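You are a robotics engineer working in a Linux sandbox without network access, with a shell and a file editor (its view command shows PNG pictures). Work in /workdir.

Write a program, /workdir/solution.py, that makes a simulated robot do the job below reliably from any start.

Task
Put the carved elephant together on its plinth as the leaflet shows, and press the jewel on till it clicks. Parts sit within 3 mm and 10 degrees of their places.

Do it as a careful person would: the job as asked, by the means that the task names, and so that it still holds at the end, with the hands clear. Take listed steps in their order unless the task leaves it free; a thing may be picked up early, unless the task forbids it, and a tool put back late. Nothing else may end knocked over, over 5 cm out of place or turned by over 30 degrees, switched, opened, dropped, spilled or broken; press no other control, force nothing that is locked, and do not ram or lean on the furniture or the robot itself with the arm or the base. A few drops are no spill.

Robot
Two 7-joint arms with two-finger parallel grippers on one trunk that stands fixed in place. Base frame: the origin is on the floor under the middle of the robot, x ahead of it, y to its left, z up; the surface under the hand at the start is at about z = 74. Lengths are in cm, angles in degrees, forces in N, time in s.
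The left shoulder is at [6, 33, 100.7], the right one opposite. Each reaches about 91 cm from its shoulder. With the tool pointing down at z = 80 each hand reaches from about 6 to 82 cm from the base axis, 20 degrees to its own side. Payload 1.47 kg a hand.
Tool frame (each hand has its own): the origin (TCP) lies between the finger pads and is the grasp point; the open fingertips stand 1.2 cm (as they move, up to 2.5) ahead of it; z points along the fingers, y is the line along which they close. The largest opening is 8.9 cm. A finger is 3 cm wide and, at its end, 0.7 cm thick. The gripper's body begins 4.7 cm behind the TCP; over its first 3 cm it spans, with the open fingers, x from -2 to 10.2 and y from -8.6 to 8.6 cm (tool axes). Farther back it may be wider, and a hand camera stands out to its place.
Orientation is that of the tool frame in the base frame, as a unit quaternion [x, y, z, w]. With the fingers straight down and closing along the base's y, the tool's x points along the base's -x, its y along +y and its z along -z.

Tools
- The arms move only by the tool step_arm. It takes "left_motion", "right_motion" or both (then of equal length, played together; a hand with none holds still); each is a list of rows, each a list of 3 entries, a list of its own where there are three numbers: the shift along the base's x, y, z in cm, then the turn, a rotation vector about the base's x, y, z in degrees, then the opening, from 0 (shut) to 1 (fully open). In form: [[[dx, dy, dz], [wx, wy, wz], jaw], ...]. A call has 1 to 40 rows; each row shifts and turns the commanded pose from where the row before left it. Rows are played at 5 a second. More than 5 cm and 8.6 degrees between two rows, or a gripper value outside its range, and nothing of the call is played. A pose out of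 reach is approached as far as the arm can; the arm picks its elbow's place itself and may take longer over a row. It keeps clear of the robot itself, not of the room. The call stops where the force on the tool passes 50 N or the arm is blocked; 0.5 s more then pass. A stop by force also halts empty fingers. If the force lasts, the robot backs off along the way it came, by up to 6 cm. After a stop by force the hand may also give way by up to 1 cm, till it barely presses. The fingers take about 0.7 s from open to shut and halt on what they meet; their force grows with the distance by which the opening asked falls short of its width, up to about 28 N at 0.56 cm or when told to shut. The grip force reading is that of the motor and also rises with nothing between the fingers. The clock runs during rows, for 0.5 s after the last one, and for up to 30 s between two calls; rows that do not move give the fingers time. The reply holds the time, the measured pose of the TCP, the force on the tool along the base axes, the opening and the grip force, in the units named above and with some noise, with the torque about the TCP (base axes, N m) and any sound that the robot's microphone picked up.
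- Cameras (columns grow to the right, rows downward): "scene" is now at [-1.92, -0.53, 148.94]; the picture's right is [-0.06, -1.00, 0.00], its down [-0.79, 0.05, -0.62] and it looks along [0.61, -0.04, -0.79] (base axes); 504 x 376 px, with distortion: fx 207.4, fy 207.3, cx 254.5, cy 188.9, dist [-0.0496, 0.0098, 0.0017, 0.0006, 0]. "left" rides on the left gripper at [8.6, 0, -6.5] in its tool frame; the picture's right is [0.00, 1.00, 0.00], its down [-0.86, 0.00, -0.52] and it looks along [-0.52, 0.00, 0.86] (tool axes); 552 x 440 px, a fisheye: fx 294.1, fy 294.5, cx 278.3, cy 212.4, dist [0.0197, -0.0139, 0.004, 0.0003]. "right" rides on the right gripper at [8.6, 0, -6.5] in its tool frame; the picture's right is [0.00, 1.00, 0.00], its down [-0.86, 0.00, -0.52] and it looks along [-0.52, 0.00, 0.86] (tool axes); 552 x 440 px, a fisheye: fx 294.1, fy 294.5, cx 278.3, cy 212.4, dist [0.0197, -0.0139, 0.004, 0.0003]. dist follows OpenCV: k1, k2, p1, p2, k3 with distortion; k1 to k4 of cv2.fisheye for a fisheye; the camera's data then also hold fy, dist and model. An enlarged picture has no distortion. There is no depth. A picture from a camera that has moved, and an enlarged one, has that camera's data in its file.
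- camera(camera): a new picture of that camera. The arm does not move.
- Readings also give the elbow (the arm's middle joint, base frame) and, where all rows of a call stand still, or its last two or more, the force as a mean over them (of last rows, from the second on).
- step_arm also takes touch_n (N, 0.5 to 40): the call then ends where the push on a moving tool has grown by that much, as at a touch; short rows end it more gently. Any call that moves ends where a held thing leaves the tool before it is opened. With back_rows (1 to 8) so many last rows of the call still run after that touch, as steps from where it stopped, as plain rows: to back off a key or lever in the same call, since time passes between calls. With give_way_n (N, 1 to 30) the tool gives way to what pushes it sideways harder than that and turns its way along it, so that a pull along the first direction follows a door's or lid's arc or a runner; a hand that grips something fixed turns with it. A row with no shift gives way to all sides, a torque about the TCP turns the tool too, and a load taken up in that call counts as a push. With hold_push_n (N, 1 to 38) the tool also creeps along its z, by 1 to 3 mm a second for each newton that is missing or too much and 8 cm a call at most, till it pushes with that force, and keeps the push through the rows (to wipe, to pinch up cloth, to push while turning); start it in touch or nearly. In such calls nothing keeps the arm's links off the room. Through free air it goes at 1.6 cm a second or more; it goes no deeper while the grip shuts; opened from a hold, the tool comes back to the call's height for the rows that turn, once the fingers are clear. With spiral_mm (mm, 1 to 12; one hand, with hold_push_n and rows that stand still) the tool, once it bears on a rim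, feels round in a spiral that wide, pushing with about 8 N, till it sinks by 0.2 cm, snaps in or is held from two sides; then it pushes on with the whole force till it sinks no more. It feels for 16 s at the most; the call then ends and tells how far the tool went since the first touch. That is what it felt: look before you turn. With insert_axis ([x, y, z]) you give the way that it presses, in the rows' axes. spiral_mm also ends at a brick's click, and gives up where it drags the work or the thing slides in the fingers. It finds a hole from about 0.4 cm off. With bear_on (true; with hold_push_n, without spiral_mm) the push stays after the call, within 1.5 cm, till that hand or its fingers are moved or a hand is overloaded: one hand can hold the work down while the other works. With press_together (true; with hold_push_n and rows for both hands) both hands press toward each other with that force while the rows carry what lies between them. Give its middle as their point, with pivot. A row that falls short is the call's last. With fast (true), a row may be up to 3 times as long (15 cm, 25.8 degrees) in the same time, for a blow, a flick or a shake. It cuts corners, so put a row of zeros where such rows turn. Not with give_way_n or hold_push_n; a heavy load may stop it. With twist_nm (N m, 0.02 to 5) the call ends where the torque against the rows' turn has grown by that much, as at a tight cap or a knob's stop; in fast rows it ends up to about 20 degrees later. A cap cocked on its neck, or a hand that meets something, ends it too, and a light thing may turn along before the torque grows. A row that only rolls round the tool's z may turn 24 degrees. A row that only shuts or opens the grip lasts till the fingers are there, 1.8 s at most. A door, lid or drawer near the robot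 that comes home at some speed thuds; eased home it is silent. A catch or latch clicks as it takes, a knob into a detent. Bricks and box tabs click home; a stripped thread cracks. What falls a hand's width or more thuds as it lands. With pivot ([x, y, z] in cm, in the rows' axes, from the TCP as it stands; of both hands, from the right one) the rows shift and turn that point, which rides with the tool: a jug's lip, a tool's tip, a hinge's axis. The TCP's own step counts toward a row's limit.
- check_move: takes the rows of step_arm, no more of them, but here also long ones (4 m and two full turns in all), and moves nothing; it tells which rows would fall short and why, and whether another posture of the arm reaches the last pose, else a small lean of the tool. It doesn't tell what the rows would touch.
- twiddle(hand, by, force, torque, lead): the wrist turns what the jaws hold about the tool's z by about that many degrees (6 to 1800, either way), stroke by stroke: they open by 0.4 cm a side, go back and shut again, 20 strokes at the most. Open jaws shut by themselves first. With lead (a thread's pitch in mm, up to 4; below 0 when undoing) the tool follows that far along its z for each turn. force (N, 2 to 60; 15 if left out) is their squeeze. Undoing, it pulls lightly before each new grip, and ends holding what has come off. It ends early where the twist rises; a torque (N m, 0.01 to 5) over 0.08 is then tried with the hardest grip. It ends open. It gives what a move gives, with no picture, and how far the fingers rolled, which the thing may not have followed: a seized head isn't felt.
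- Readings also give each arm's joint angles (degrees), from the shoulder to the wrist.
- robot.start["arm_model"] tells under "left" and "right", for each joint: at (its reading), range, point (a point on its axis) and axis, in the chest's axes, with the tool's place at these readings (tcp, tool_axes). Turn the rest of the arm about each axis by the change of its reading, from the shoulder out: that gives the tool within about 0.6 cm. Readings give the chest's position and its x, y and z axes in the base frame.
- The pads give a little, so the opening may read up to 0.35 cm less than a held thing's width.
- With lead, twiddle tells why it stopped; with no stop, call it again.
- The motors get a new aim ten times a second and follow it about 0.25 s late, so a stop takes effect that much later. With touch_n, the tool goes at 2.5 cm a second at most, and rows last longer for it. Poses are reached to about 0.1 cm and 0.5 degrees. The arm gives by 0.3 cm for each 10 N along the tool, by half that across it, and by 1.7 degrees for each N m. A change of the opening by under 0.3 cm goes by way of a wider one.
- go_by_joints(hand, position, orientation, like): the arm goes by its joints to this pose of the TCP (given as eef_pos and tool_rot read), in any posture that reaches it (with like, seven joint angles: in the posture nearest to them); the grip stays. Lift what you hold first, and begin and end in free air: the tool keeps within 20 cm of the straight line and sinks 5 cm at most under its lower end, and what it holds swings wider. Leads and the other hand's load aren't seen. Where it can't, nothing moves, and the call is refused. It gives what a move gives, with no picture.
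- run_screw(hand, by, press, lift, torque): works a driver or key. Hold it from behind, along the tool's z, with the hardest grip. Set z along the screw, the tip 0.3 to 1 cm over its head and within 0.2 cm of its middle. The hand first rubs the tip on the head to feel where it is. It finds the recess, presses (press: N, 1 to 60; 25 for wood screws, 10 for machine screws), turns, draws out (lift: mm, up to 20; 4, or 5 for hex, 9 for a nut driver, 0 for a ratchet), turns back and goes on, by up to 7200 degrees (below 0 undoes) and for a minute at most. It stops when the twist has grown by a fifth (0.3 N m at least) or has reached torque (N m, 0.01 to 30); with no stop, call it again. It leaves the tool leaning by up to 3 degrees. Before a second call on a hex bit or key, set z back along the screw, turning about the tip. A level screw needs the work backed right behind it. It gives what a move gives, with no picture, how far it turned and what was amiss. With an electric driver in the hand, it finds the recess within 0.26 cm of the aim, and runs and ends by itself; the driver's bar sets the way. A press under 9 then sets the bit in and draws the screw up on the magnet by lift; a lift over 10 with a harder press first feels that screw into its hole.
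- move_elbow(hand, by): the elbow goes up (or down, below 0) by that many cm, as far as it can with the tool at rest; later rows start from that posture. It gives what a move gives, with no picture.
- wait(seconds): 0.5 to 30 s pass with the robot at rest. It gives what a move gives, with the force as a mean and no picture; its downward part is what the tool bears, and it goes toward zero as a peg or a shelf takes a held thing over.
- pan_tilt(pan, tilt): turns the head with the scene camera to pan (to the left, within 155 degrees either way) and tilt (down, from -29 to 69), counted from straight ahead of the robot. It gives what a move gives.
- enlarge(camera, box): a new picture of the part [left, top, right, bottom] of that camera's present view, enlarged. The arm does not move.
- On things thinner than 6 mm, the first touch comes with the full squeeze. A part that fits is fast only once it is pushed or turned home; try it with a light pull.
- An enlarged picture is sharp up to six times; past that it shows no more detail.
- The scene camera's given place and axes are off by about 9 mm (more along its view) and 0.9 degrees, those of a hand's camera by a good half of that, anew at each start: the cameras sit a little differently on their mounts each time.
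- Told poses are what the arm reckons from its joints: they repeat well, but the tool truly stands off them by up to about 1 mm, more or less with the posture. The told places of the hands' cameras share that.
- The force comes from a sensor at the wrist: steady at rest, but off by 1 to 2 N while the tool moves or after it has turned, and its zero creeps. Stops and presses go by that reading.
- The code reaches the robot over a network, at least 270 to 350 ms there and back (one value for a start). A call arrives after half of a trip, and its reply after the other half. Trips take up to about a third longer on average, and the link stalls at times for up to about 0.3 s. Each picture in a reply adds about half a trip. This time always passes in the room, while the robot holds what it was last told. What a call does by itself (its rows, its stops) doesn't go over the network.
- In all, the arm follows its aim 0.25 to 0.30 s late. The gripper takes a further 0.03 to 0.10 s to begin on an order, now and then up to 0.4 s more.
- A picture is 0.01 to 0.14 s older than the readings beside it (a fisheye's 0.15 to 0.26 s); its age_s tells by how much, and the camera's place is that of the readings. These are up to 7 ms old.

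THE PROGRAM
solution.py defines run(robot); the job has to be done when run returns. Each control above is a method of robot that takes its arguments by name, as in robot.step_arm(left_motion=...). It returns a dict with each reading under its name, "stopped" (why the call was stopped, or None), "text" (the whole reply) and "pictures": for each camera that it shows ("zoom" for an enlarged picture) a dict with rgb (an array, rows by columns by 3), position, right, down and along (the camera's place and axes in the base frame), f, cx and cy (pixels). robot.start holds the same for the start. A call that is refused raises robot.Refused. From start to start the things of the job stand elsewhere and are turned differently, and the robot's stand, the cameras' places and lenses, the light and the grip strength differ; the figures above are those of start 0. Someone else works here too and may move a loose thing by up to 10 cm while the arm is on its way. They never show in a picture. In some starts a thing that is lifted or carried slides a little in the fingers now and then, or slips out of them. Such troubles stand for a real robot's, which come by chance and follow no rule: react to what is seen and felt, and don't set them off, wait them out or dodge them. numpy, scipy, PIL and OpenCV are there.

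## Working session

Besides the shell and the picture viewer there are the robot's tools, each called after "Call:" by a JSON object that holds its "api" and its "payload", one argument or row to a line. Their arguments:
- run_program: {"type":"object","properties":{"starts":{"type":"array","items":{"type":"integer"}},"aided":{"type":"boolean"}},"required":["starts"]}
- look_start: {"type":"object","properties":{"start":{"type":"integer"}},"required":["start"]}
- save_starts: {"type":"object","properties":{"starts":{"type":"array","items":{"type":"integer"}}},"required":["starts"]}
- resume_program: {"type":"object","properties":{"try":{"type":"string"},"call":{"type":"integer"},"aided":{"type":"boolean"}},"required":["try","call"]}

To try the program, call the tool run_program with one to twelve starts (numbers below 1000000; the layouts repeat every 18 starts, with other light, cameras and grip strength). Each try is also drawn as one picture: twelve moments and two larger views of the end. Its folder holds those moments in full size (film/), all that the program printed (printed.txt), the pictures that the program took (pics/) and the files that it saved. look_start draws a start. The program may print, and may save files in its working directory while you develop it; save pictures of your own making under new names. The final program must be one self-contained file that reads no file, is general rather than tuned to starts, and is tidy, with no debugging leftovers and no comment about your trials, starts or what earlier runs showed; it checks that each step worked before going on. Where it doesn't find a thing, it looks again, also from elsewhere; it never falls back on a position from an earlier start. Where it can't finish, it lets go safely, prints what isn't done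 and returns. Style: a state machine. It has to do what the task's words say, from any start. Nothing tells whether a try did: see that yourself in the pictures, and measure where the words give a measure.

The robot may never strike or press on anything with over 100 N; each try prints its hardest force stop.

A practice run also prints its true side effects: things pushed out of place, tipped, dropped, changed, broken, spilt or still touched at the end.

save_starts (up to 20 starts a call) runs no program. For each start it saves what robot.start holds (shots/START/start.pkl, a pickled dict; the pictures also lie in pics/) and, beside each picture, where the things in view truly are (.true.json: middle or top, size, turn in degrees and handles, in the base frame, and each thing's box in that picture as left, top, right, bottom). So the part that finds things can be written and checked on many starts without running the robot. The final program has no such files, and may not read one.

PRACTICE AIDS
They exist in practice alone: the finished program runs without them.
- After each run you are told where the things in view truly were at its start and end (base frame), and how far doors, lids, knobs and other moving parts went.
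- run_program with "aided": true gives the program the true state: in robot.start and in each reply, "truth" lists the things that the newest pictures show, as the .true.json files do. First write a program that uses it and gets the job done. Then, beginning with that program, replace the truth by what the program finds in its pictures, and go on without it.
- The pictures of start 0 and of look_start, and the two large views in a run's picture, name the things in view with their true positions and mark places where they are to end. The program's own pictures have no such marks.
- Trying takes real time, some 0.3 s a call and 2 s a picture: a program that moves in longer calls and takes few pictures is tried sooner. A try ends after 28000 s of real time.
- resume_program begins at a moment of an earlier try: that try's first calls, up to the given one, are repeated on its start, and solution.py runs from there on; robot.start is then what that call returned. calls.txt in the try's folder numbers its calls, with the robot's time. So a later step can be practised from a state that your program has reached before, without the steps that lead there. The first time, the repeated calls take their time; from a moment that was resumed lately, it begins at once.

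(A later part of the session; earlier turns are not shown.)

```bash
cd /workdir && cat src/35_search.py src/40_arm.py
```

```text
class Finder:
    """Slides the outline of a kind of thing over the edges that no known thing accounts for."""
    SECTORS = 16

    def __init__(self, view, kind, known, middle):
        self.view, self.kind = view, kind
        self.shrink = min(1.0, max(2.5 / kind.step, 4) / view.scale(middle))
        self.colours = cv2.resize(view.colours, None, fx=self.shrink, fy=self.shrink, interpolation=cv2.INTER_AREA)
        self.look = np.array(LOOKS[kind.shape.materials[0]])
        self.vivid = self.look[1:].max() > 1
        self.free = ~self.covered(known)
        if self.vivid:
            self.free &= self.tinted(known[0])
        self.maps = {}

    def cells(self, points):
        return np.clip((self.view.project(points) + 0.5) * self.shrink, -1e4, 1e4).astype(np.int32)

    def covered(self, known):
        mask = np.zeros(self.colours.shape[:2], np.uint8)
        for thing in known:
            cells = self.cells(apply(self.view.pose(thing), thing.shape.points))
            if thing.kind is not TABLE and np.abs(cells).max() < 1e4:
                pieces = np.split(cells, np.cumsum([len(piece) for piece in thing.shape.pieces]))
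                for material, corners in zip(thing.shape.materials, pieces):
                    if not self.vivid or material == "paper" or max(LOOKS[material]) > 1:
                        cv2.fillConvexPoly(mask, cv2.convexHull(corners), 1)
        return cv2.dilate(mask, np.ones((5, 5))) > 0

    def tinted(self, table):
        """Where the picture has the sought hue, judged against that of the table."""
        spots = apply(table.pose, grid(*[np.linspace(-1, 1, 40)] * 2, [0]) * TABLE_HALF)
        columns, rows = self.cells(spots[self.view.contains(self.view.project(spots), 2 / self.shrink)]).T
        samples = self.colours[rows, columns][self.free[rows, columns]]
        plain = np.median(samples if len(samples) > 10 else self.colours.reshape(-1, 3), axis=0)
        hue = (self.colours - plain)[..., 1:] @ unit(self.look[1:])
        return cv2.dilate(np.uint8(hue > 0.35), np.ones((7, 7))) > 0

    def edge_distance(self, contrast, sectors, cells):
        """Distance from the cells to the nearest edge with that contrast and direction."""
        signed = length(contrast) > 0.45 and self.kind is not TABLE
        key = tuple(contrast) if signed else None
        if key not in self.maps:
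            image = self.colours @ np.float32(unit(contrast) if signed else X + Z * (self.kind is TABLE))
            strength, angle = cv2.cartToPolar(*(cv2.Sobel(image, -1, k, 1 - k, scale=0.25) for k in (1, 0)))
            strong = self.free & (strength > 0.09 + 0.13 * signed * min(length(contrast), 1.5))
            sector = np.where(strong, angle * self.SECTORS / (2 * np.pi) % self.SECTORS, self.SECTORS).astype(np.uint8)
            count = self.SECTORS if signed else self.SECTORS // 2
            others = [np.uint8(np.append((k - np.arange(self.SECTORS)) % count > 1, 1)) for k in range(count)]
            self.maps[key] = np.array([cv2.distanceTransform(o[sector], cv2.DIST_L2, 3) for o in others]).clip(0, 1e4)
        maps = self.maps[key]
        inside = np.clip(cells, 0, np.array(maps.shape[:0:-1]) - 1)
        return maps[sectors % len(maps), inside[..., 1], inside[..., 0]] + np.abs(cells - inside) @ (1, 1)

    def rate(self, pose, places):
        """How well the thing, in this pose shifted to each of the nearby places, fits the edges."""
        middle = places.mean(0)
        scale = self.view.scale(middle)
        spacing = self.kind.shape.radius * scale / 6
        outline = self.view.outline(Thing(self.kind, shift(*middle) @ pose), [], spacing, margin=-np.inf)
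        sectors = np.round(np.arctan2(*outline.normals.T[::-1]) * self.SECTORS / (2 * np.pi)).astype(int)
        cells = self.cells(outline.points + (places - middle)[:, None])
        total = np.zeros(len(places))
        for contrast in set(map(tuple, outline.contrasts)):
            rows = (outline.contrasts == contrast).all(1)
            distance = self.edge_distance(contrast, sectors[rows], cells[:, rows])
            total += np.exp(-(distance / (0.7 * self.kind.step * scale * self.shrink)) ** 2).sum(1)
        return total / max(len(sectors), 1)

    def guesses(self, poses, places):
        """The best (score, pose) for each pose in each patch of the places that has edges all round."""
        centres = self.cells(places + apply(poses[0], self.kind.shape.centre))
        reach = self.kind.shape.radius * self.view.scale(places) * self.shrink
        edges = self.edge_distance(-self.look, np.arange(self.SECTORS)[:, None], centres)
        places = places[(edges < reach).sum(0) >= 7]
        patches = np.floor(places[:, :2] / (7 + self.kind.shape.radius)) @ (1, 1000)
        for patch, pose in itertools.product(np.unique(patches), poses):
            scores = self.rate(pose, places[patches == patch])
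            yield scores.max(), shift(*places[patches == patch][scores.argmax()]) @ pose


def resting_slack(thing, along=1.0, yaw=10.0):
    """Slack for a thing that lies about.  Unless it stands upright it may be leaning on something."""
    upright = angle_between(thing.pose[:3, 2], Z) < 2 and thing.kind is not EAR
    up, tilt = (0.02, 0.1) if upright else (0.25, 6.0)
    return Slack(thing, (along, along, up, tilt, tilt, yaw), frame=inverse(thing.pose) @ shift(*thing.centre))


def overlap(thing, others):
    """How deep a thing sticks in the others."""
    skin = apply(thing.pose, np.vstack([thing.shape.skin, [piece.mean(0) for piece in thing.shape.pieces]]))
    return -min([0] + [other.shape.distance(apply(inverse(other.pose), skin), 0.1).min() for other in others])


def search(views, kind, poses, places, known, count=1, enough=0.55):
    """Up to so many things that the views show in about one of the poses, shifted to one of the places.

    The known things begin with the table.
    """
    centres = places + apply(poses[0], kind.shape.centre)
    margins = np.array([view.margin(view.project(centres)) for view in views])
    guesses = []
    for number, view in enumerate(views):
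        share = places[(margins.argmax(0) == number) & (margins.max(0) > 0)]
        if len(share):
            guesses += Finder(view, kind, known, share.mean(0)).guesses(poses, share)
    tried = {}
    for guess, pose in sorted(guesses, key=lambda g: -g[0]):
        thing = Thing(kind, pose)
        if len(tried) == 4 + 3 * count or guess < 0.25:
            break
        rivals = [score for other, score in tried.items() if length(thing.centre - other.centre) < 2]
        if len(rivals) < 4 and max(rivals, default=0) < 0.8 and overlap(thing, known) < 1.2:
            seeing = [view for view in views if view.contains(view.project(thing.centre), -20)]
            match(seeing, [thing], [resting_slack(thing)], known, 1.5 * kind.step)
            score, share = support(seeing, thing, known)
            tried[thing] = score * min(1, 0.6 + share)
    found = []
    for thing in sorted(tried, key=tried.get, reverse=True):
        thing.score = tried[thing]
        if tried[thing] > enough and overlap(thing, known + found) < 0.4:
            found.append(thing)
    return found[:count]


# ------------------------------------------------------------ robot models
# A ball is (x, y, z, radius).  A posture is seven joint angles.

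FULL_OPENING = 8.89
REST_POSTURE = np.array([0, -25, 0, 110, 0, 95, 0], float)


def fingertip(width):
    """How far the fingertips stand ahead of the TCP at an opening."""
    return np.sqrt(5.5 ** 2 - (width / 2 - 0.9) ** 2) - 3.0


def balls(radius, xs, ys, zs):
    return grid(xs, ys, zs, [radius])


FINGER_BALLS = np.vstack([
    balls(0.15, (-1.35, -0.68, 0, 0.68, 1.35), (0.15, 0.57), [-0.15]),
    balls(0.36, (-1.24, 1.24), [0.36], (-0.6, -1.3, -2.0, -2.8, -3.7)),
    balls(0.36, (-0.42, 0.42), [0.36], [-0.6]),
    balls(0.69, (-0.3, 0.3), [0.69], (-1.35, -2.3, -3.3)),
    balls(1.0, (-0.5, 0.5), [1.1], [-4.7])])
PALM_BALLS = np.vstack([
    balls(2.0, (-1.2, 1.2), (-3.7, -1.25, 1.25, 3.7), [-6.2]),
    balls(3.9, [0], (-1.9, 1.9), [-9.8]),
    balls(4.7, [0], [0], (-13.5, -17.0)),
    balls(1.6, [0], (-4.6, 4.6), [-16.5]),
    [(9.4, 0, -7.7, 2.8), (5.5, 0, -10.6, 1.8), (-4.2, 0, -9.8, 3.0)]])


def gripper_balls(widths):
    """The gripper at each of the openings, in its tool frame."""
    w = np.asarray(widths, float)[:, None]
    finger = FINGER_BALLS + np.stack([0 * w, w / 2, fingertip(w), 0 * w], -1)
    knee = np.stack([0 * w, 4.6 + 0.37 * w, -3.9 - 0.12 * w - 0.02 * w ** 2, 1.2 + 0 * w], -1)
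    links = [knee + share * (finger[:, -1:] * (0, 1, 1, 1) - knee) for share in (0, 0.35, 0.7)]
    side = np.concatenate([finger, *links], 1)
    return np.concatenate([side, side * (1, -1, 1, 1), np.tile(PALM_BALLS, (len(w), 1, 1))], 1)


def carried(poses, local_balls):
    """Balls moved by each of the poses."""
    centres = apply(poses, local_balls[..., :3])
    return np.concatenate([centres, np.broadcast_to(local_balls[..., 3:], centres.shape[:-1] + (1,))], -1)


def ball_gaps(moving, fixed):
    """The least gap between each set of moving balls and the fixed ones."""
    a, b = np.float32(moving), np.float32(fixed)
    squares = ((length(a[..., :3]) ** 2)[..., None] + (length(b[..., :3]) ** 2)[..., None, :]
               - 2 * a[..., :3] @ np.swapaxes(b[..., :3], -1, -2))
    return (np.sqrt(np.abs(squares)) - a[..., 3:] - b[..., None, :, 3]).min((-1, -2), initial=np.inf)


def angle_about(axis, u, v):
    """The turn about the axis that takes u toward v."""
    return np.degrees(np.arctan2(np.cross(u, v) @ axis, (u * v).sum(-1) - (u @ axis) * (v @ axis)))


def angles_for(axis, u, v, product):
    """The two turns of u about the axis that give it this dot product with v; NaN if there is none."""
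    cosine = (product - (u @ axis) * (v @ axis)) / (length(np.cross(axis, u)) * length(np.cross(axis, v)) + 1e-9)
    spread = np.where(np.abs(cosine) < 1.0001, np.degrees(np.arccos(np.clip(cosine, -1, 1))), np.nan)
    return angle_about(axis, u, v)[..., None] + spread[:, None] * SIDES


class Arm:
    """The kinematics of one arm, from the robot's own account of its joints."""
    ROLLS = np.arange(-168, 169, 6)
    LONGEST = 64.3
    LEVERS = np.radians([60, 60, 45, 50, 22, 26, 10])

    def __init__(self, start, name):
        model, chest = start["arm_model"][name], pose_from(start["chest position"], start["chest axes"])
        self.at, self.limits = np.array(model["at"]), np.transpose(model["range"])
        self.points, self.axes = apply(chest, model["point"]), unit(model["axis"] @ chest[:3, :3].T)
        self.tool = chest @ pose_from(model["tcp"], model["tool_axes"])
        self.shoulder = self.points[0]
        self.links, self.link_balls = self.clothe()

    def clothe(self):
        """Balls round the links, and for each the number of joints that move it."""
        shoulder, _, top, elbow, wrist, _, flange = self.points
        hinge, bend, nod = self.axes[1::2] * np.sign(self.axes[0] @ Z)
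        forearm = self.axes[4] * np.sign(self.axes[4] @ (wrist - elbow))
        parts = [(0, shoulder - d * Z, 6) for d in (8, 15, 22)]
        parts += [(2, shoulder + s * (top - shoulder) + d * hinge, 6) for s in (0, 0.45) for d in (0, 7)]
        parts += [(3, shoulder + 0.75 * (top - shoulder), 5.5), (3, elbow, 5.5), (4, elbow - 6.5 * bend, 5.5)]
        parts += [(4, wrist - 27 * forearm - 5.5 * bend, 5.5)]
        parts += [(4, wrist - d * forearm, 5) for d in (25, 19)]
        parts += [(5, wrist - d * forearm - e * nod, 4.6) for d, e in ((13, 1), (7, 4), (0, 5.3))]
        parts += [(6, wrist + nod, 4.8)] + [(6, flange - d * self.tool[:3, 2], 4.9) for d in (6, 9, 11.5)]
        return np.array([link for link, _, _ in parts]), np.array([(*at, radius) for _, at, radius in parts])

    def joint(self, number, angles):
        return turns(self.axes[number], angles, self.points[number])

    def forward(self, postures):
        """The tool's pose and the links' balls in each posture."""
        moved, centres = np.eye(4), np.tile(self.link_balls, (len(postures), 1, 1))
        for number, angles in enumerate(np.transpose(postures - self.at)):
            moved = moved @ self.joint(number, angles)
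            rows = self.links == number + 1
            centres[:, rows] = carried(moved, self.link_balls[rows])
        return moved @ self.tool, centres

    def stretch(self, tools):
        """The least distance from shoulder to wrist with the tool in each pose."""
        wrist = apply(inverse(self.tool), self.points[5])
        shoulder = np.einsum("...ji,...j", tools[..., :3, :3], self.shoulder - tools[..., :3, 3])
        return np.hypot(length(shoulder[..., :2]) - length(wrist[:2]), shoulder[..., 2] - wrist[2])

    def solve(self, tools):
        """For each tool pose, a row of postures that reach it and how awkward each is (infinite if none)."""
        shoulder, elbow, wrist, axes = self.shoulder, self.points[3], self.points[5], self.axes
        hands = ((tools @ inverse(self.tool))[:, None] @ self.joint(6, self.at[6] - self.ROLLS)).reshape(-1, 4, 4)
        back = np.einsum("nji,nj->ni", hands[:, :3, :3], shoulder - hands[:, :3, 3]) - wrist
        upper, lower = shoulder - elbow, wrist - elbow
        bends = angles_for(axes[3], lower, upper, (upper @ upper + lower @ lower - length(back) ** 2) / 2)[:, 1]
        toward = apply(self.joint(3, -bends), shoulder) - wrist
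        nods = angles_for(axes[5], back, axes[4], toward @ axes[4])
        rows, branches = np.nonzero(np.isfinite(nods) & (length(back) < self.LONGEST)[:, None])
        bends, nods = bends[rows], nods[rows, branches]
        twists = angle_about(axes[4], apply(turns(axes[5], nods), back[rows, None])[:, 0], toward[rows])
        rest = hands[rows] @ self.joint(5, -nods) @ self.joint(4, -twists) @ self.joint(3, -bends)
        pointing = rest[:, :3, :3] @ axes[2]
        rolls = self.ROLLS[rows % len(self.ROLLS)] - self.at[6]
        postures, costs = np.zeros((len(hands), 2, 2, 7)), np.full((len(hands), 2, 2), np.inf)
        for branch, lifts in enumerate(angles_for(axes[1], axes[2], axes[0], pointing @ axes[0]).T):
            pans = angle_about(axes[0], apply(turns(axes[1], lifts), axes[2]), pointing)
            left = turns(axes[1], -lifts) @ turns(axes[0], -pans) @ rest
            swivels = angle_about(axes[2], axes[3], left[:, :3, :3] @ axes[3])
            found = (np.stack([pans, lifts, swivels, bends, twists, nods, rolls], 1) + self.at + 180) % 360 - 180
            room = np.minimum(found - self.limits[0], self.limits[1] - found).min(1)
            cost = (length(found / (120, 200, 70, np.inf, 130, np.inf, 300)) ** 2 + np.maximum(0, 1 - room / 20)
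                    + np.maximum(0, length(back[rows]) - self.LONGEST + 3) / 3)
            postures[rows, branches, branch] = found
            costs[rows, branches, branch] = np.where((room > 6) & (cost < 4), cost, np.inf)
        return postures.reshape(len(tools), 4 * len(self.ROLLS), 7), costs.reshape(len(tools), 4 * len(self.ROLLS))

    def follow(self, tools, postures):
        """For each tool pose the posture nearest to a given one, and by how much the joints differ."""
        options, costs = self.solve(tools)
        change = np.where(np.isfinite(costs), length(options - postures[..., None, :]), np.inf)
        return options[np.arange(len(tools)), change.argmin(1)], change.min(1)


def told_pose(picture):
    return pose_from(picture["position"], [picture[axis] for axis in ("right", "down", "along")])


class Camera:
    """A camera whose lens rides on a carrier; the robot tells where it believes the lens to be."""

    def __init__(self, name, picture, carrier, wobble):
        self.name, self.carrier, self.wobble = name, carrier, wobble
        self.mount = inverse(carrier.pose) @ told_pose(picture)
        self.lens = Thing(local=self.mount, parent=carrier)
        self.size = np.array(picture["rgb"].shape[1::-1])
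        self.focal, self.centre = picture["f"], np.array([picture["cx"], picture["cy"]])

    def window(self, point, radius):
        """The part of the picture that shows a ball, or None if its middle is out of view."""
        seen = apply(inverse(self.lens.pose), point)
        angle, spread = np.radians(angle_between(seen, Z)), np.arctan2(radius, length(seen))
        if self.name == "scene":
            slope = np.tan(min(angle, 1.1))
            angle, spread = slope * (1 - 0.04 * slope ** 2), spread * (1 + 0.6 * slope ** 2)
        middle = self.centre + self.focal * angle * unit(seen[:2])
        if np.minimum(middle, self.size - middle).min() < 20:
            return None
        half = np.clip(self.focal * spread / self.size[1], 1 / 12, 1 / 2) * self.size
        middle = np.clip(middle, half, self.size - half)
        return [int(v) for v in (*(middle - half), *(middle + half))]


class Hand:
    """An arm with its gripper and camera, as last read."""

    def __init__(self, start, name):
        self.name, self.arm, self.tool = name, Arm(start, name), Thing()
        self.fingers = [Thing(FINGER, parent=self.tool) for _ in SIDES]
        self.posture = self.width = self.force = self.load = self.other = None
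        self.read(start)
        self.opening = self.width
        self.camera = Camera(name, start["pictures"][name], self.tool, wobble=(0.06, 0.08))

    def read(self, reply):
        spin = Rotation.from_quat(reply[f"{self.name}_tool_rot"]).as_rotvec(degrees=True)
        self.tool.local = shift(*reply[f"{self.name}_eef_pos"]) @ turn(spin)
        self.posture = np.array(reply[f"{self.name}_joint angles"], float)
        self.force = np.array(reply[f"{self.name}_contact_force"], float)
        self.width = reply[f"{self.name}_width"]
        for finger, yaw in zip(self.fingers, (0, 180)):
            finger.local = turn(Z, yaw) @ shift(0, self.width / 2, fingertip(self.width))

    def tool_balls(self):
        """The gripper and its load, in the tool frame."""
        local = gripper_balls([self.width])[0]
        if self.load is None:
            return local
        return np.vstack([np.insert(apply(self.load.local, self.load.shape.skin), 3, 0.1, axis=1), local])

    def balls(self, postures=None):
        """Load, gripper and arm in each posture, or as they stand."""
        if postures is None:
            return np.vstack([carried(self.tool.pose, self.tool_balls()), self.arm.forward(self.posture[None])[1][0]])
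        tools, links = self.arm.forward(postures)
        return np.concatenate([carried(tools, self.tool_balls()), links], 1)
```

```bash
cd /workdir && cat src/50_world.py; cat dev/t_plan.py dev/fake.py dev/dv.py
```

```text
# ---------------------------------------------------------------- planning

WALL_GAP = 0.0
LEAFLET_ROOM = Shape(("paper", np.vstack([box((-1.0, 18), (-22, 22), [0]), box((12.5, 15), (-22, 22), [28])])))
FAR = 3.0


class Setback(Exception):
    """A step did not work."""


class World:
    """What is known of the table, the things on it and the robot.  Walls stand behind it and to its right."""

    def __init__(self, hands):
        self.hands, self.table, self.things = hands, None, []

    def known(self, *without):
        return [self.table] + [thing for thing in self.things if thing not in without]

    def scene(self):
        return self.known() + [finger for hand in self.hands for finger in hand.fingers]

    def of(self, kind):
        return [thing for thing in self.things if thing.kind is kind]

    def clearance(self, moving, without=(), reach=FAR):
        """The least gap between each set of balls and the room; beyond the reach it is not worked out."""
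        flat = moving.reshape(-1, 4)
        points, radii = flat[:, :3], flat[:, 3]
        x, y, z = apply(inverse(self.table.pose), points).T
        gaps = np.minimum.reduce([z + 0.1, TABLE_HALF[0] + WALL_GAP - x, TABLE_HALF[1] + WALL_GAP + y]) - radii
        low, high = points.min(0, initial=np.inf), points.max(0, initial=-np.inf)
        for thing in self.known(*without)[1:]:
            shape, pose = LEAFLET_ROOM if thing.kind is LEAFLET else thing.shape, thing.pose
            centre = apply(pose, shape.centre)
            if box_distance(centre, low, high) < shape.radius + reach + 6:
                near = np.flatnonzero(length(points - centre) - radii < shape.radius + reach)
                distance = shape.distance(apply(inverse(pose), points[near]), radii[near] + reach)
                gaps[near] = np.minimum(gaps[near], distance - radii[near])
        return np.minimum(gaps.reshape(moving.shape[:-1]).min(-1), reach)

    def arm_clearance(self, hand, postures, heed_other=True):
        """The least gap between the whole arm with its load and anything else, in each posture."""
        moving = hand.balls(postures)
        links = len(hand.arm.links)
        bulk = moving[:, -links - len(PALM_BALLS):]
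        tips = moving[:, :-links - len(PALM_BALLS):6]
        gaps = [self.clearance(moving, [hand.load, hand.other.load]),
                ball_gaps(np.concatenate([tips, bulk[:, :-links]], 1), moving[:, -links:][:, hand.arm.links < 5])]
        if heed_other:
            gaps.append(ball_gaps(np.concatenate([tips, bulk], 1), hand.other.balls()) - 1.5)
        return np.minimum.reduce(gaps)

    def postures(self, hand, tools, haste=0.0):
        """For each tool pose the best posture in which the links are clear of the room, and its cost."""
        options, costs = hand.arm.solve(tools)
        costs = costs + haste * np.abs(options - hand.posture).max(-1)
        postures, result = np.zeros((len(tools), 7)), np.full(len(tools), np.inf)
        order = np.argsort(costs, 1)
        for rank in (0, 1, 2, 4, 5, 8, 9):
            rows = np.flatnonzero(np.isinf(result) & np.isfinite(costs[np.arange(len(tools)), order[:, rank]]))
            tried = options[rows, order[rows, rank]]
            gaps = self.clearance(hand.arm.forward(tried)[1][:, hand.arm.links > 2], [hand.load, hand.other.load])
            postures[rows] = tried
            result[rows] = np.where(gaps > 1.2, costs[rows, order[rows, rank]] + 0.3 * (FAR - gaps), np.inf)
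        return postures, result

    def way(self, hand, goal, heed_other=True):
        """Postures that lead to the goal through free air, or None."""
        ends = np.array([hand.posture, goal])
        end_tools, end_gaps = hand.arm.forward(ends)[0], self.arm_clearance(hand, ends, heed_other)

        def roomy(postures):
            places = hand.arm.forward(postures)[0][:, :3, 3]
            needed = np.minimum(end_gaps, 1.5) - 0.2 + 0.15 * length(places[:, None] - end_tools[:, :3, 3])
            return self.arm_clearance(hand, postures, heed_other) >= np.minimum(needed.min(1), 2.5)

        def passable(first, last):
            postures = np.linspace(first, last, 3 + int(length((last - first) * hand.arm.LEVERS) / 1.5))
            places = hand.arm.forward(postures)[0][:, :3, 3]
            straight = np.linspace(places[0], places[-1], len(places))
            return (length(places - straight).max() < 17 and places[:, 2].min() > straight[:, 2].min() - 3
                    and roomy(postures[2::5]).all() and roomy(postures[1:-1]).all())

        if end_gaps[1] < 0.2:
            return None
        if passable(*ends):
            return [goal]
        inward = unit((hand.arm.shoulder * (1, 0.5, 1) - end_tools[:, :3, 3]) * (1, 1, 0))
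        raised = [hand.arm.follow(shifted(end_tools, up * Z + back * inward), ends)[0]
                  for up, back in ((6, 0), (10, 4), (18, 10))]
        random = np.random.default_rng(0)
        blends = random.dirichlet((1, 1, 1), 60) @ np.vstack([ends, REST_POSTURE]) + random.normal(0, 10, (60, 7))
        stops = np.clip(np.vstack([*raised, blends]), *(hand.arm.limits + [[8], [-8]]))
        stops = np.vstack([ends, stops[roomy(stops) & (stops[:, 3] > 35)]])
        weights = length((stops[:, None] - stops) * hand.arm.LEVERS) + 15
        checked = set()
        while len(checked) < 150:
            distances, previous = dijkstra(weights, indices=0, return_predecessors=True)
            if np.isinf(distances[1]):
                break
            route = [1]
            while route[0]:
                route.insert(0, previous[route[0]])
            for a, b in set(zip(route, route[1:])) - checked:
                checked.add((a, b))
                weights[a, b] = 0.7 * weights[a, b] if passable(stops[a], stops[b]) else np.inf
            if np.isfinite(weights[route[:-1], route[1:]]).all():
                return list(stops[route[1:]])
        return None


@dataclass
class Grasps:
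    """Ways to hold a part: the tool's pose in the part's frame, the width, a cost and the number of the grip."""
    tools: np.ndarray
    widths: np.ndarray
    costs: np.ndarray
    grips: np.ndarray

    @property
    def openings(self):
        return np.minimum(self.widths + 0.9, FULL_OPENING)


@cache
def grasps_of(kind):
    rows = []
    for number, (middle, closing, width, cost) in enumerate(kind.grips):
        base = shift(*middle) @ swing(Y, closing)
        turned = np.concatenate([base @ turns(Y, np.arange(0, 360, 15)) @ turn(Z, flip) for flip in (0, 180)])
        for deep, aside in itertools.product((0.25, 0.5, 0.9, 1.5, 2.4), (0, -0.6, 0.6, -1.1, 1.1)):
            unsafe = 0.6 / min(deep, 1.5) + 0.6 / (1.6 - abs(aside)) - 0.75
            rows += [(tool, width, cost + unsafe, number) for tool in turned @ shift(aside, 0, deep - fingertip(width))]
    tools, widths, costs, grips = map(np.array, zip(*rows))
    return Grasps(tools, widths, costs, grips)


def present_grasp(hand):
    return Grasps(inverse(hand.load.local)[None], np.array([hand.width]), np.zeros(1), np.zeros(1, int))


@dataclass
class Stance:
    """How a hand holds a part where it is taken or left."""
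    hand: Hand
    part_pose: np.ndarray
    grasp: np.ndarray
    width: float
    opening: float
    posture: np.ndarray
    cost: float


class Stances:
    """The stances of one hand for each grasp and each of some poses of a part, examined only when needed.

    The empty hand comes and goes along its fingers.  The part comes and goes along its outlet, and upward beyond.
    """
    BACK_OFF, LIFT = 7.0, 5.0

    def __init__(self, world, hand, part, grasps, poses, outlet):
        self.world, self.hand, self.part, self.grasps, self.poses, self.outlet = world, hand, part, grasps, poses, outlet
        self.costs = np.array([self.estimate(pose @ grasps.tools) for pose in poses]).T
        self.examined = np.isinf(self.costs)
        self.postures = {}

    def estimate(self, tools):
        rise = tools[:, 2, :3]
        lowest = (tools[:, 2, 3] + rise[:, 2] * fingertip(self.grasps.widths) - 1.45 * np.abs(rise[:, 0])
                  - (self.grasps.openings / 2 + 0.6) * np.abs(rise[:, 1]))
        stretch = self.hand.arm.stretch(tools)
        possible = (rise[:, 2] < 0.1) & (lowest > self.world.table.pose[2, 3] + 0.05) & (stretch < Arm.LONGEST)
        return np.where(possible, 0.8 * (1 + rise[:, 2]) + 0.2 * (1 - rise[:, 0]), np.inf)

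    def examine(self, rows):
        """Works out the true cost of the most promising stance for each of the grasps."""
        columns = self.costs[rows].argmin(1)
        fresh = ~self.examined[rows, columns]
        rows, columns = rows[fresh], columns[fresh]
        self.examined[rows, columns] = True
        tools = self.poses[columns] @ self.grasps.tools[rows]
        gaps = np.ones(len(rows))
        for back in (0, 1.5, 3.5, self.BACK_OFF):
            live = np.flatnonzero(gaps > 0.15)
            local = gripper_balls(self.grasps.openings[rows[live]]) - (0, 0, back, 0)
            gaps[live] = np.minimum.reduce([
                gaps[live], self.world.clearance(carried(tools[live], local), [self.part], 1.5) - 0.1 * back,
                part_gaps(self.part, carried(self.grasps.tools[rows[live]], local)) * 2 - 0.4])
        self.costs[rows, columns] += np.where(gaps > 0.15, 5 * np.maximum(0, 0.5 - gaps), np.inf)

        rows, columns, tools = (values[gaps > 0.15] for values in (rows, columns, tools))
        postures, costs = self.world.postures(self.hand, tools)
        for end in (tools @ shift(0, 0, -self.BACK_OFF), shifted(tools, self.outlet + self.LIFT * Z)):
            live = np.flatnonzero(np.isfinite(costs))
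            costs[live] += np.where(self.hand.arm.follow(end[live], postures[live])[1] < 50, 0, np.inf)
        self.costs[rows, columns] += costs
        self.postures.update(zip(zip(rows, columns), postures))

    def settled(self, rows):
        return self.examined[rows, self.costs[rows].argmin(1)]

    def proven(self, rows):
        return np.where(self.examined[rows], self.costs[rows], np.inf)

    def stance(self, row):
        column, grasps = self.proven(row).argmin(), self.grasps
        return Stance(self.hand, self.poses[column], grasps.tools[row], grasps.widths[row], grasps.openings[row],
                      self.postures[row, column], self.costs[row, column] + grasps.costs[row])


def part_gaps(part, local_balls):
    """The least gap between a part and each set of balls in its frame."""
    flat = local_balls.reshape(-1, 4)
    gaps = part.shape.distance(flat[:, :3], flat[:, 3] + 0.6) - flat[:, 3]
    return gaps.reshape(local_balls.shape[:-1]).min(-1)


def cheapest(tables, rows, count=1):
    """The numbers of so many grasps, out of the rows, that do about best in all the tables of stances."""
    own = tables[0].grasps.costs[rows]
    for patience in itertools.count(0.0, 0.15):
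        hoped = own + sum(table.costs[rows].min(1) for table in tables)
        proven = own + sum(table.proven(rows).min(1) for table in tables)
        best = np.argsort(proven)[:count]
        pending = np.flatnonzero((hoped < proven) & (hoped < proven[best[-1]] - patience))
        if not len(pending):
            return rows[best[np.isfinite(proven[best])]]
        batch = rows[pending[np.argsort(hoped[pending])[:200]]]
        for table in tables:
            table.examine(batch)
            batch = batch[np.isfinite(table.costs[batch].min(1))]


def assortment(table, count):
    """The best few stances for each grip."""
    grips = table.grasps.grips
    return [table.stance(row) for grip in np.unique(grips)
            for row in cheapest([table], np.flatnonzero(grips == grip), count)]


def direct_plan(takes, leaves):
    """The best stances for taking and leaving a part with one grasp, or None."""
    rows = cheapest([leaves, takes], np.arange(len(takes.grasps.costs)))
    return (takes.stance(rows[0]), leaves.stance(rows[0])) if len(rows) else None


def handover_pair(kind, givings, takings):
    """The best (cost, giver's stance, taker's grasp, taker's stance) that leave each other room, or None."""
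    best = None
    spins = kind.spins[::max(1, len(kind.spins) // 8)]
    takings = [(stance, spin @ stance.grasp) for stance in takings for spin in spins]
    if not givings or not takings:
        return None
    tools = np.array([grasp for _, grasp in takings])
    opened = gripper_balls([stance.opening for stance, _ in takings])
    costs = np.array([stance.cost for stance, _ in takings])
    for giving in sorted(givings, key=lambda stance: stance.cost):
        totals = giving.cost + costs + 0.5 * (1 + tools[:, :3, 2] @ giving.grasp[:3, 2])
        rows = np.flatnonzero((tools[:, :3, 2] @ giving.grasp[:3, 2] < 0.3) & (totals < (best[0] if best else np.inf)))
        gaps = np.ones(len(rows))
        for giver_back, taker_back in ((0, 0), (0, 2), (2, 0), (0, 5), (5, 0)):
            giver = carried(giving.grasp, gripper_balls([giving.opening])[0] - (0, 0, giver_back, 0))
            gaps = np.minimum(gaps, ball_gaps(carried(tools[rows], opened[rows] - (0, 0, taker_back, 0)), giver))
            rows, gaps = rows[gaps > 0.4], gaps[gaps > 0.4]
        for row, total in zip(rows, totals[rows] + 2 * (1 - gaps)):
            if best is None or total < best[0]:
                best = total, giving, tools[row], takings[row][0]
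    return best


def meeting(world, giver, grasp):
    """Where a hand should offer its load to the other one, and the postures of both."""
    taker = giver.other
    poses = np.tile(np.eye(4), (1500, 1, 1))
    poses[:, :3, :3] = Rotation.random(len(poses), random_state=0).as_matrix()
    front = world.table.pose[0, 3] - TABLE_HALF[0]
    poses[:, :3, 3] = np.random.default_rng(0).uniform((front + 10, -25, 88), (front + 22, 20, 104), (len(poses), 3))
    offers, takes = poses @ inverse(giver.load.local), poses @ grasp
    natural = sum((tools[:, :3, 2] * unit(poses[:, :3, 3] - hand.arm.shoulder - 25 * Z)).sum(1)
                  for hand, tools in ((giver, offers), (taker, takes)))
    rows = np.argsort(-natural)[:200]
    offers, takes = offers[rows], takes[rows]
    (giving, giver_costs), (taking, taker_costs) = world.postures(giver, offers), world.postures(taker, takes)
    waiting, change = taker.arm.follow(takes @ shift(0, 0, -Stances.BACK_OFF), taking)
    costs = giver_costs + taker_costs + change / 50 + 0.05 * poses[rows, 2, 3]
    for row in np.argsort(costs)[:np.isfinite(costs).sum()]:
        stands = ((giver, giving[row, None]), (taker, np.array([taking[row], waiting[row]])))
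        bulks = [hand.balls(postures)[0, -len(hand.arm.links) - len(PALM_BALLS):] for hand, postures in stands]
        if ball_gaps(*bulks) > 1 and all(world.arm_clearance(*stand, False).min() > 2.5 for stand in stands):
            return offers[row], giving[row], waiting[row]
    raise Setback("the hands find no place to meet")


exec(open('/workdir/dev/dv.py').read()); exec(open('/workdir/dev/fake.py').read())
for s in map(int,sys.argv[1:]):
    w,c=fake_world(s); pl=w.of(PLINTH)[0]; L,R=w.hands; line=f'{s} {c[:2]}'; t00=time.time()
    if pl.pose[:3,0]@(R.arm.shoulder-pl.pose[:3,3])<0: pl.local=pl.local@turn(Z,180)
    P=pl.pose; B=P@shift(0,0,PLINTH_TOP+LEG_TOP); H=B@shift(*NECK); M=np.diag([1,-1,1,1.])
    holes=sorted([P@shift(*h+PLINTH_TOP*Z) for h in LEG_HOLES],key=lambda p:-length(p[:3,3]-L.arm.shoulder)); done=[]
    for kind,seat in [(LEG,h) for h in holes]+[(BODY,B),(SADDLE,B@shift(0,0,BACK_TOP)),(HEAD,H),(TUSK,H@TUSK_SOCKET),(TUSK,H@M@TUSK_SOCKET@M),(EAR,H@shift(*EAR_SLOT)),(EAR,H@shift(*EAR_SLOT*(1,-1,1))@turn(Z,180)),(TAIL,B@shift(*RUMP)),(CUP,B@shift(0,0,BACK_TOP+SADDLE_TOP)),(JEWEL,B@shift(0,0,BACK_TOP+SADDLE_TOP+CUP_TOP))]:
        part=min([t for t in w.of(kind) if t not in done],key=lambda t:t.centre[0]); t0=time.time(); G=grasps_of(kind); plans=[]
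        tk={h:Stances(w,h,part,G,part.pose@kind.spins,2*Z) for h in w.hands}; lv={h:Stances(w,h,part,G,seat@kind.spins,seat[:3,2]*(kind.depth+1.5)) for h in w.hands}
        tilt=lambda a:'%.0f'%angle_between((a.part_pose@a.grasp)[:3,2],-Z)
        for h in sorted(w.hands,key=lambda h:length(h.arm.shoulder-part.centre)):
            p=direct_plan(tk[h],lv[h])
            if p: plans.append((p[0].cost+p[1].cost,h.name[0]+tilt(p[0])))
            if plans and plans[0][0]<3.5: break
        if not plans:
            for h in w.hands:
                lvs=assortment(lv[h.other],30); p=lvs and handover_pair(kind,assortment(tk[h],12),lvs)
                if p: plans.append((p[0],'HO-'+h.name[0]+tilt(p[1])+'/'+tilt(p[3])))
        line+=' %s:%s'%(kind.name[:4],'%.1f%s'%min(plans) if plans else 'NONE')+('(%.0fs)'%(time.time()-t0) if time.time()-t0>4 else '')
        part.put(seat); done.append(part)
    print(line,'%.0fs'%(time.time()-t00),flush=True)
"""a world from the truth files, for trying the planner without the simulator"""
def fake_world(s):
    st=pickle.load(open(f'/workdir/shots/{s}/start.pkl','rb')); hands=[Hand(st,h) for h in('left','right')]; hands[0].other,hands[1].other=hands[::-1]
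    for h in hands: h.posture=REST_POSTURE.copy(); h.tool.local=h.arm.forward(h.posture[None])[0][0]
    w=World(hands); T=truths(s); p=st['pictures']['scene']; neck=Thing(None,told(p)); lens=Thing(parent=neck)
    K=np.array([[p['f'],0,p['cx']],[0,p['fy'],p['cy']],[0,0,1]]); full=View(lens,p['f'],(p['cx'],p['cy']),(504,376),cv2.undistort(p['rgb'],K,np.array(p['dist'])))
    tb=search([full],TABLE,[np.eye(4)],TABLE.places((65,-5,74),(20,20,0)),[],1,.1)[0]; c=tb.pose[:3,3]-TABLE_HALF
    c=np.array([round((c[0]-1)/5)*5+1,round((c[1]-1.2)/5)*5+1.2,74]); w.table=Thing(TABLE,shift(*c+TABLE_HALF))
    lf=search([full],LEAFLET,[turn(Z,a) for a in range(-5,6,5)],LEAFLET.places(c+(42,45,0),(6,15,0)),[],1,.1)[0]
    w.things.append(Thing(LEAFLET,shift(*(w.table.pose[:3,3]-tb.pose[:3,3]))@lf.pose)); w.things.append(Thing(LEG_HOLDER,shift(*c+(28.7,72.5,0))@turn(Z,90)))
    for t in T:
        at=shift(*t['centre'][:2],74); n=t['name']
        for k in (PLINTH,BODY,SADDLE,HEAD,JEWEL,CUP,LEG):
            if n.endswith(k.name): w.things.append(Thing(k,at@(k.resting(-Z,t['yaw']) if t['tilt']<20 else k.resting(X,0))))
        if n.endswith(' ear'): w.things.append(Thing(EAR,at@turn(Z,t['yaw'])@shift(0,-1.6,5.23)@turn(X,-3)))
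        if n.endswith('tusk'): w.things.append(Thing(TUSK,at@turn(Z,t['yaw'])@shift(-1.54,0,1.77)@turn(Y,89)))
        if n.endswith('tail'): w.things.append(Thing(TAIL,at@turn(Z,t['yaw'])@untwist([1,1.35,.61+t['centre'][2]-74.5,-90,-3.6,-3.7])))
    e=w.of(EAR); e=min(e,key=lambda t:t.pose[:3,3]@e[0].pose[:3,0]); w.things.append(Thing(EAR_HOLDER,e.pose@turn(X,3)@shift(0,1.6,-5.23)))
    k=w.of(TUSK); m=(k[0].pose+k[1].pose)/2@turn(Y,-89); w.things.append(Thing(TUSK_REST,shift(*m[:2,3],74)@turn(Z,heading(m))@shift(1.48,0,0)))
    return w,c
"""dev helpers: load the sources into one namespace"""
import glob,pickle,json,time,sys,re,os
for _f in sorted(glob.glob('/workdir/src/*.py')): exec(compile(open(_f).read(),_f,'exec'))
np.set_printoptions(suppress=True,precision=2,linewidth=200)
def truths(s):
    T={}
    for c in ('scene','left','right'):
        for t in json.load(open(f'/workdir/shots/{s}/pics/000_{c}.true.json'))['things']: T[(t['name'],tuple(t['centre']))]=t
    return [T[k] for k in sorted(T)]
def told(z):
    P=shift(*z['position']); P[:3,:3]=Rotation.from_matrix(np.array([z['right'],z['down'],z['along']]).T).as_matrix(); return P
def PR(pr):
    P=shift(*pr[0]); P[:3,:3]=pr[1]; return P
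def draw(view,things,scene,sc=1,gain=1.5,txt='',spacing=4):
    im=(255*(view.rgb[...,::-1]/255)**(1/gain)).astype(np.uint8); im=cv2.resize(im,None,fx=sc,fy=sc,interpolation=cv2.INTER_AREA if sc<1 else cv2.INTER_CUBIC)
    for t in things:
        o=view.outline(t,scene,spacing/sc)
        for p,c in zip((o.pixels+.5)*sc,o.contrasts): im[int(p[1]),int(p[0])]=(0,255,0) if c.any() else (255,255,0)
    cv2.putText(im,txt,(3,12),0,0.42,(0,255,255),1)
    return im
def sheet(ims,cols,f='/workdir/v/a.png'):
    h=max(i.shape[0] for i in ims); w=max(i.shape[1] for i in ims); M=np.zeros(((len(ims)+cols-1)//cols*h,cols*w,3),np.uint8)
    for k,i in enumerate(ims): M[k//cols*h:k//cols*h+i.shape[0],k%cols*w:k%cols*w+i.shape[1]]=i
    cv2.imwrite(f,M)
```

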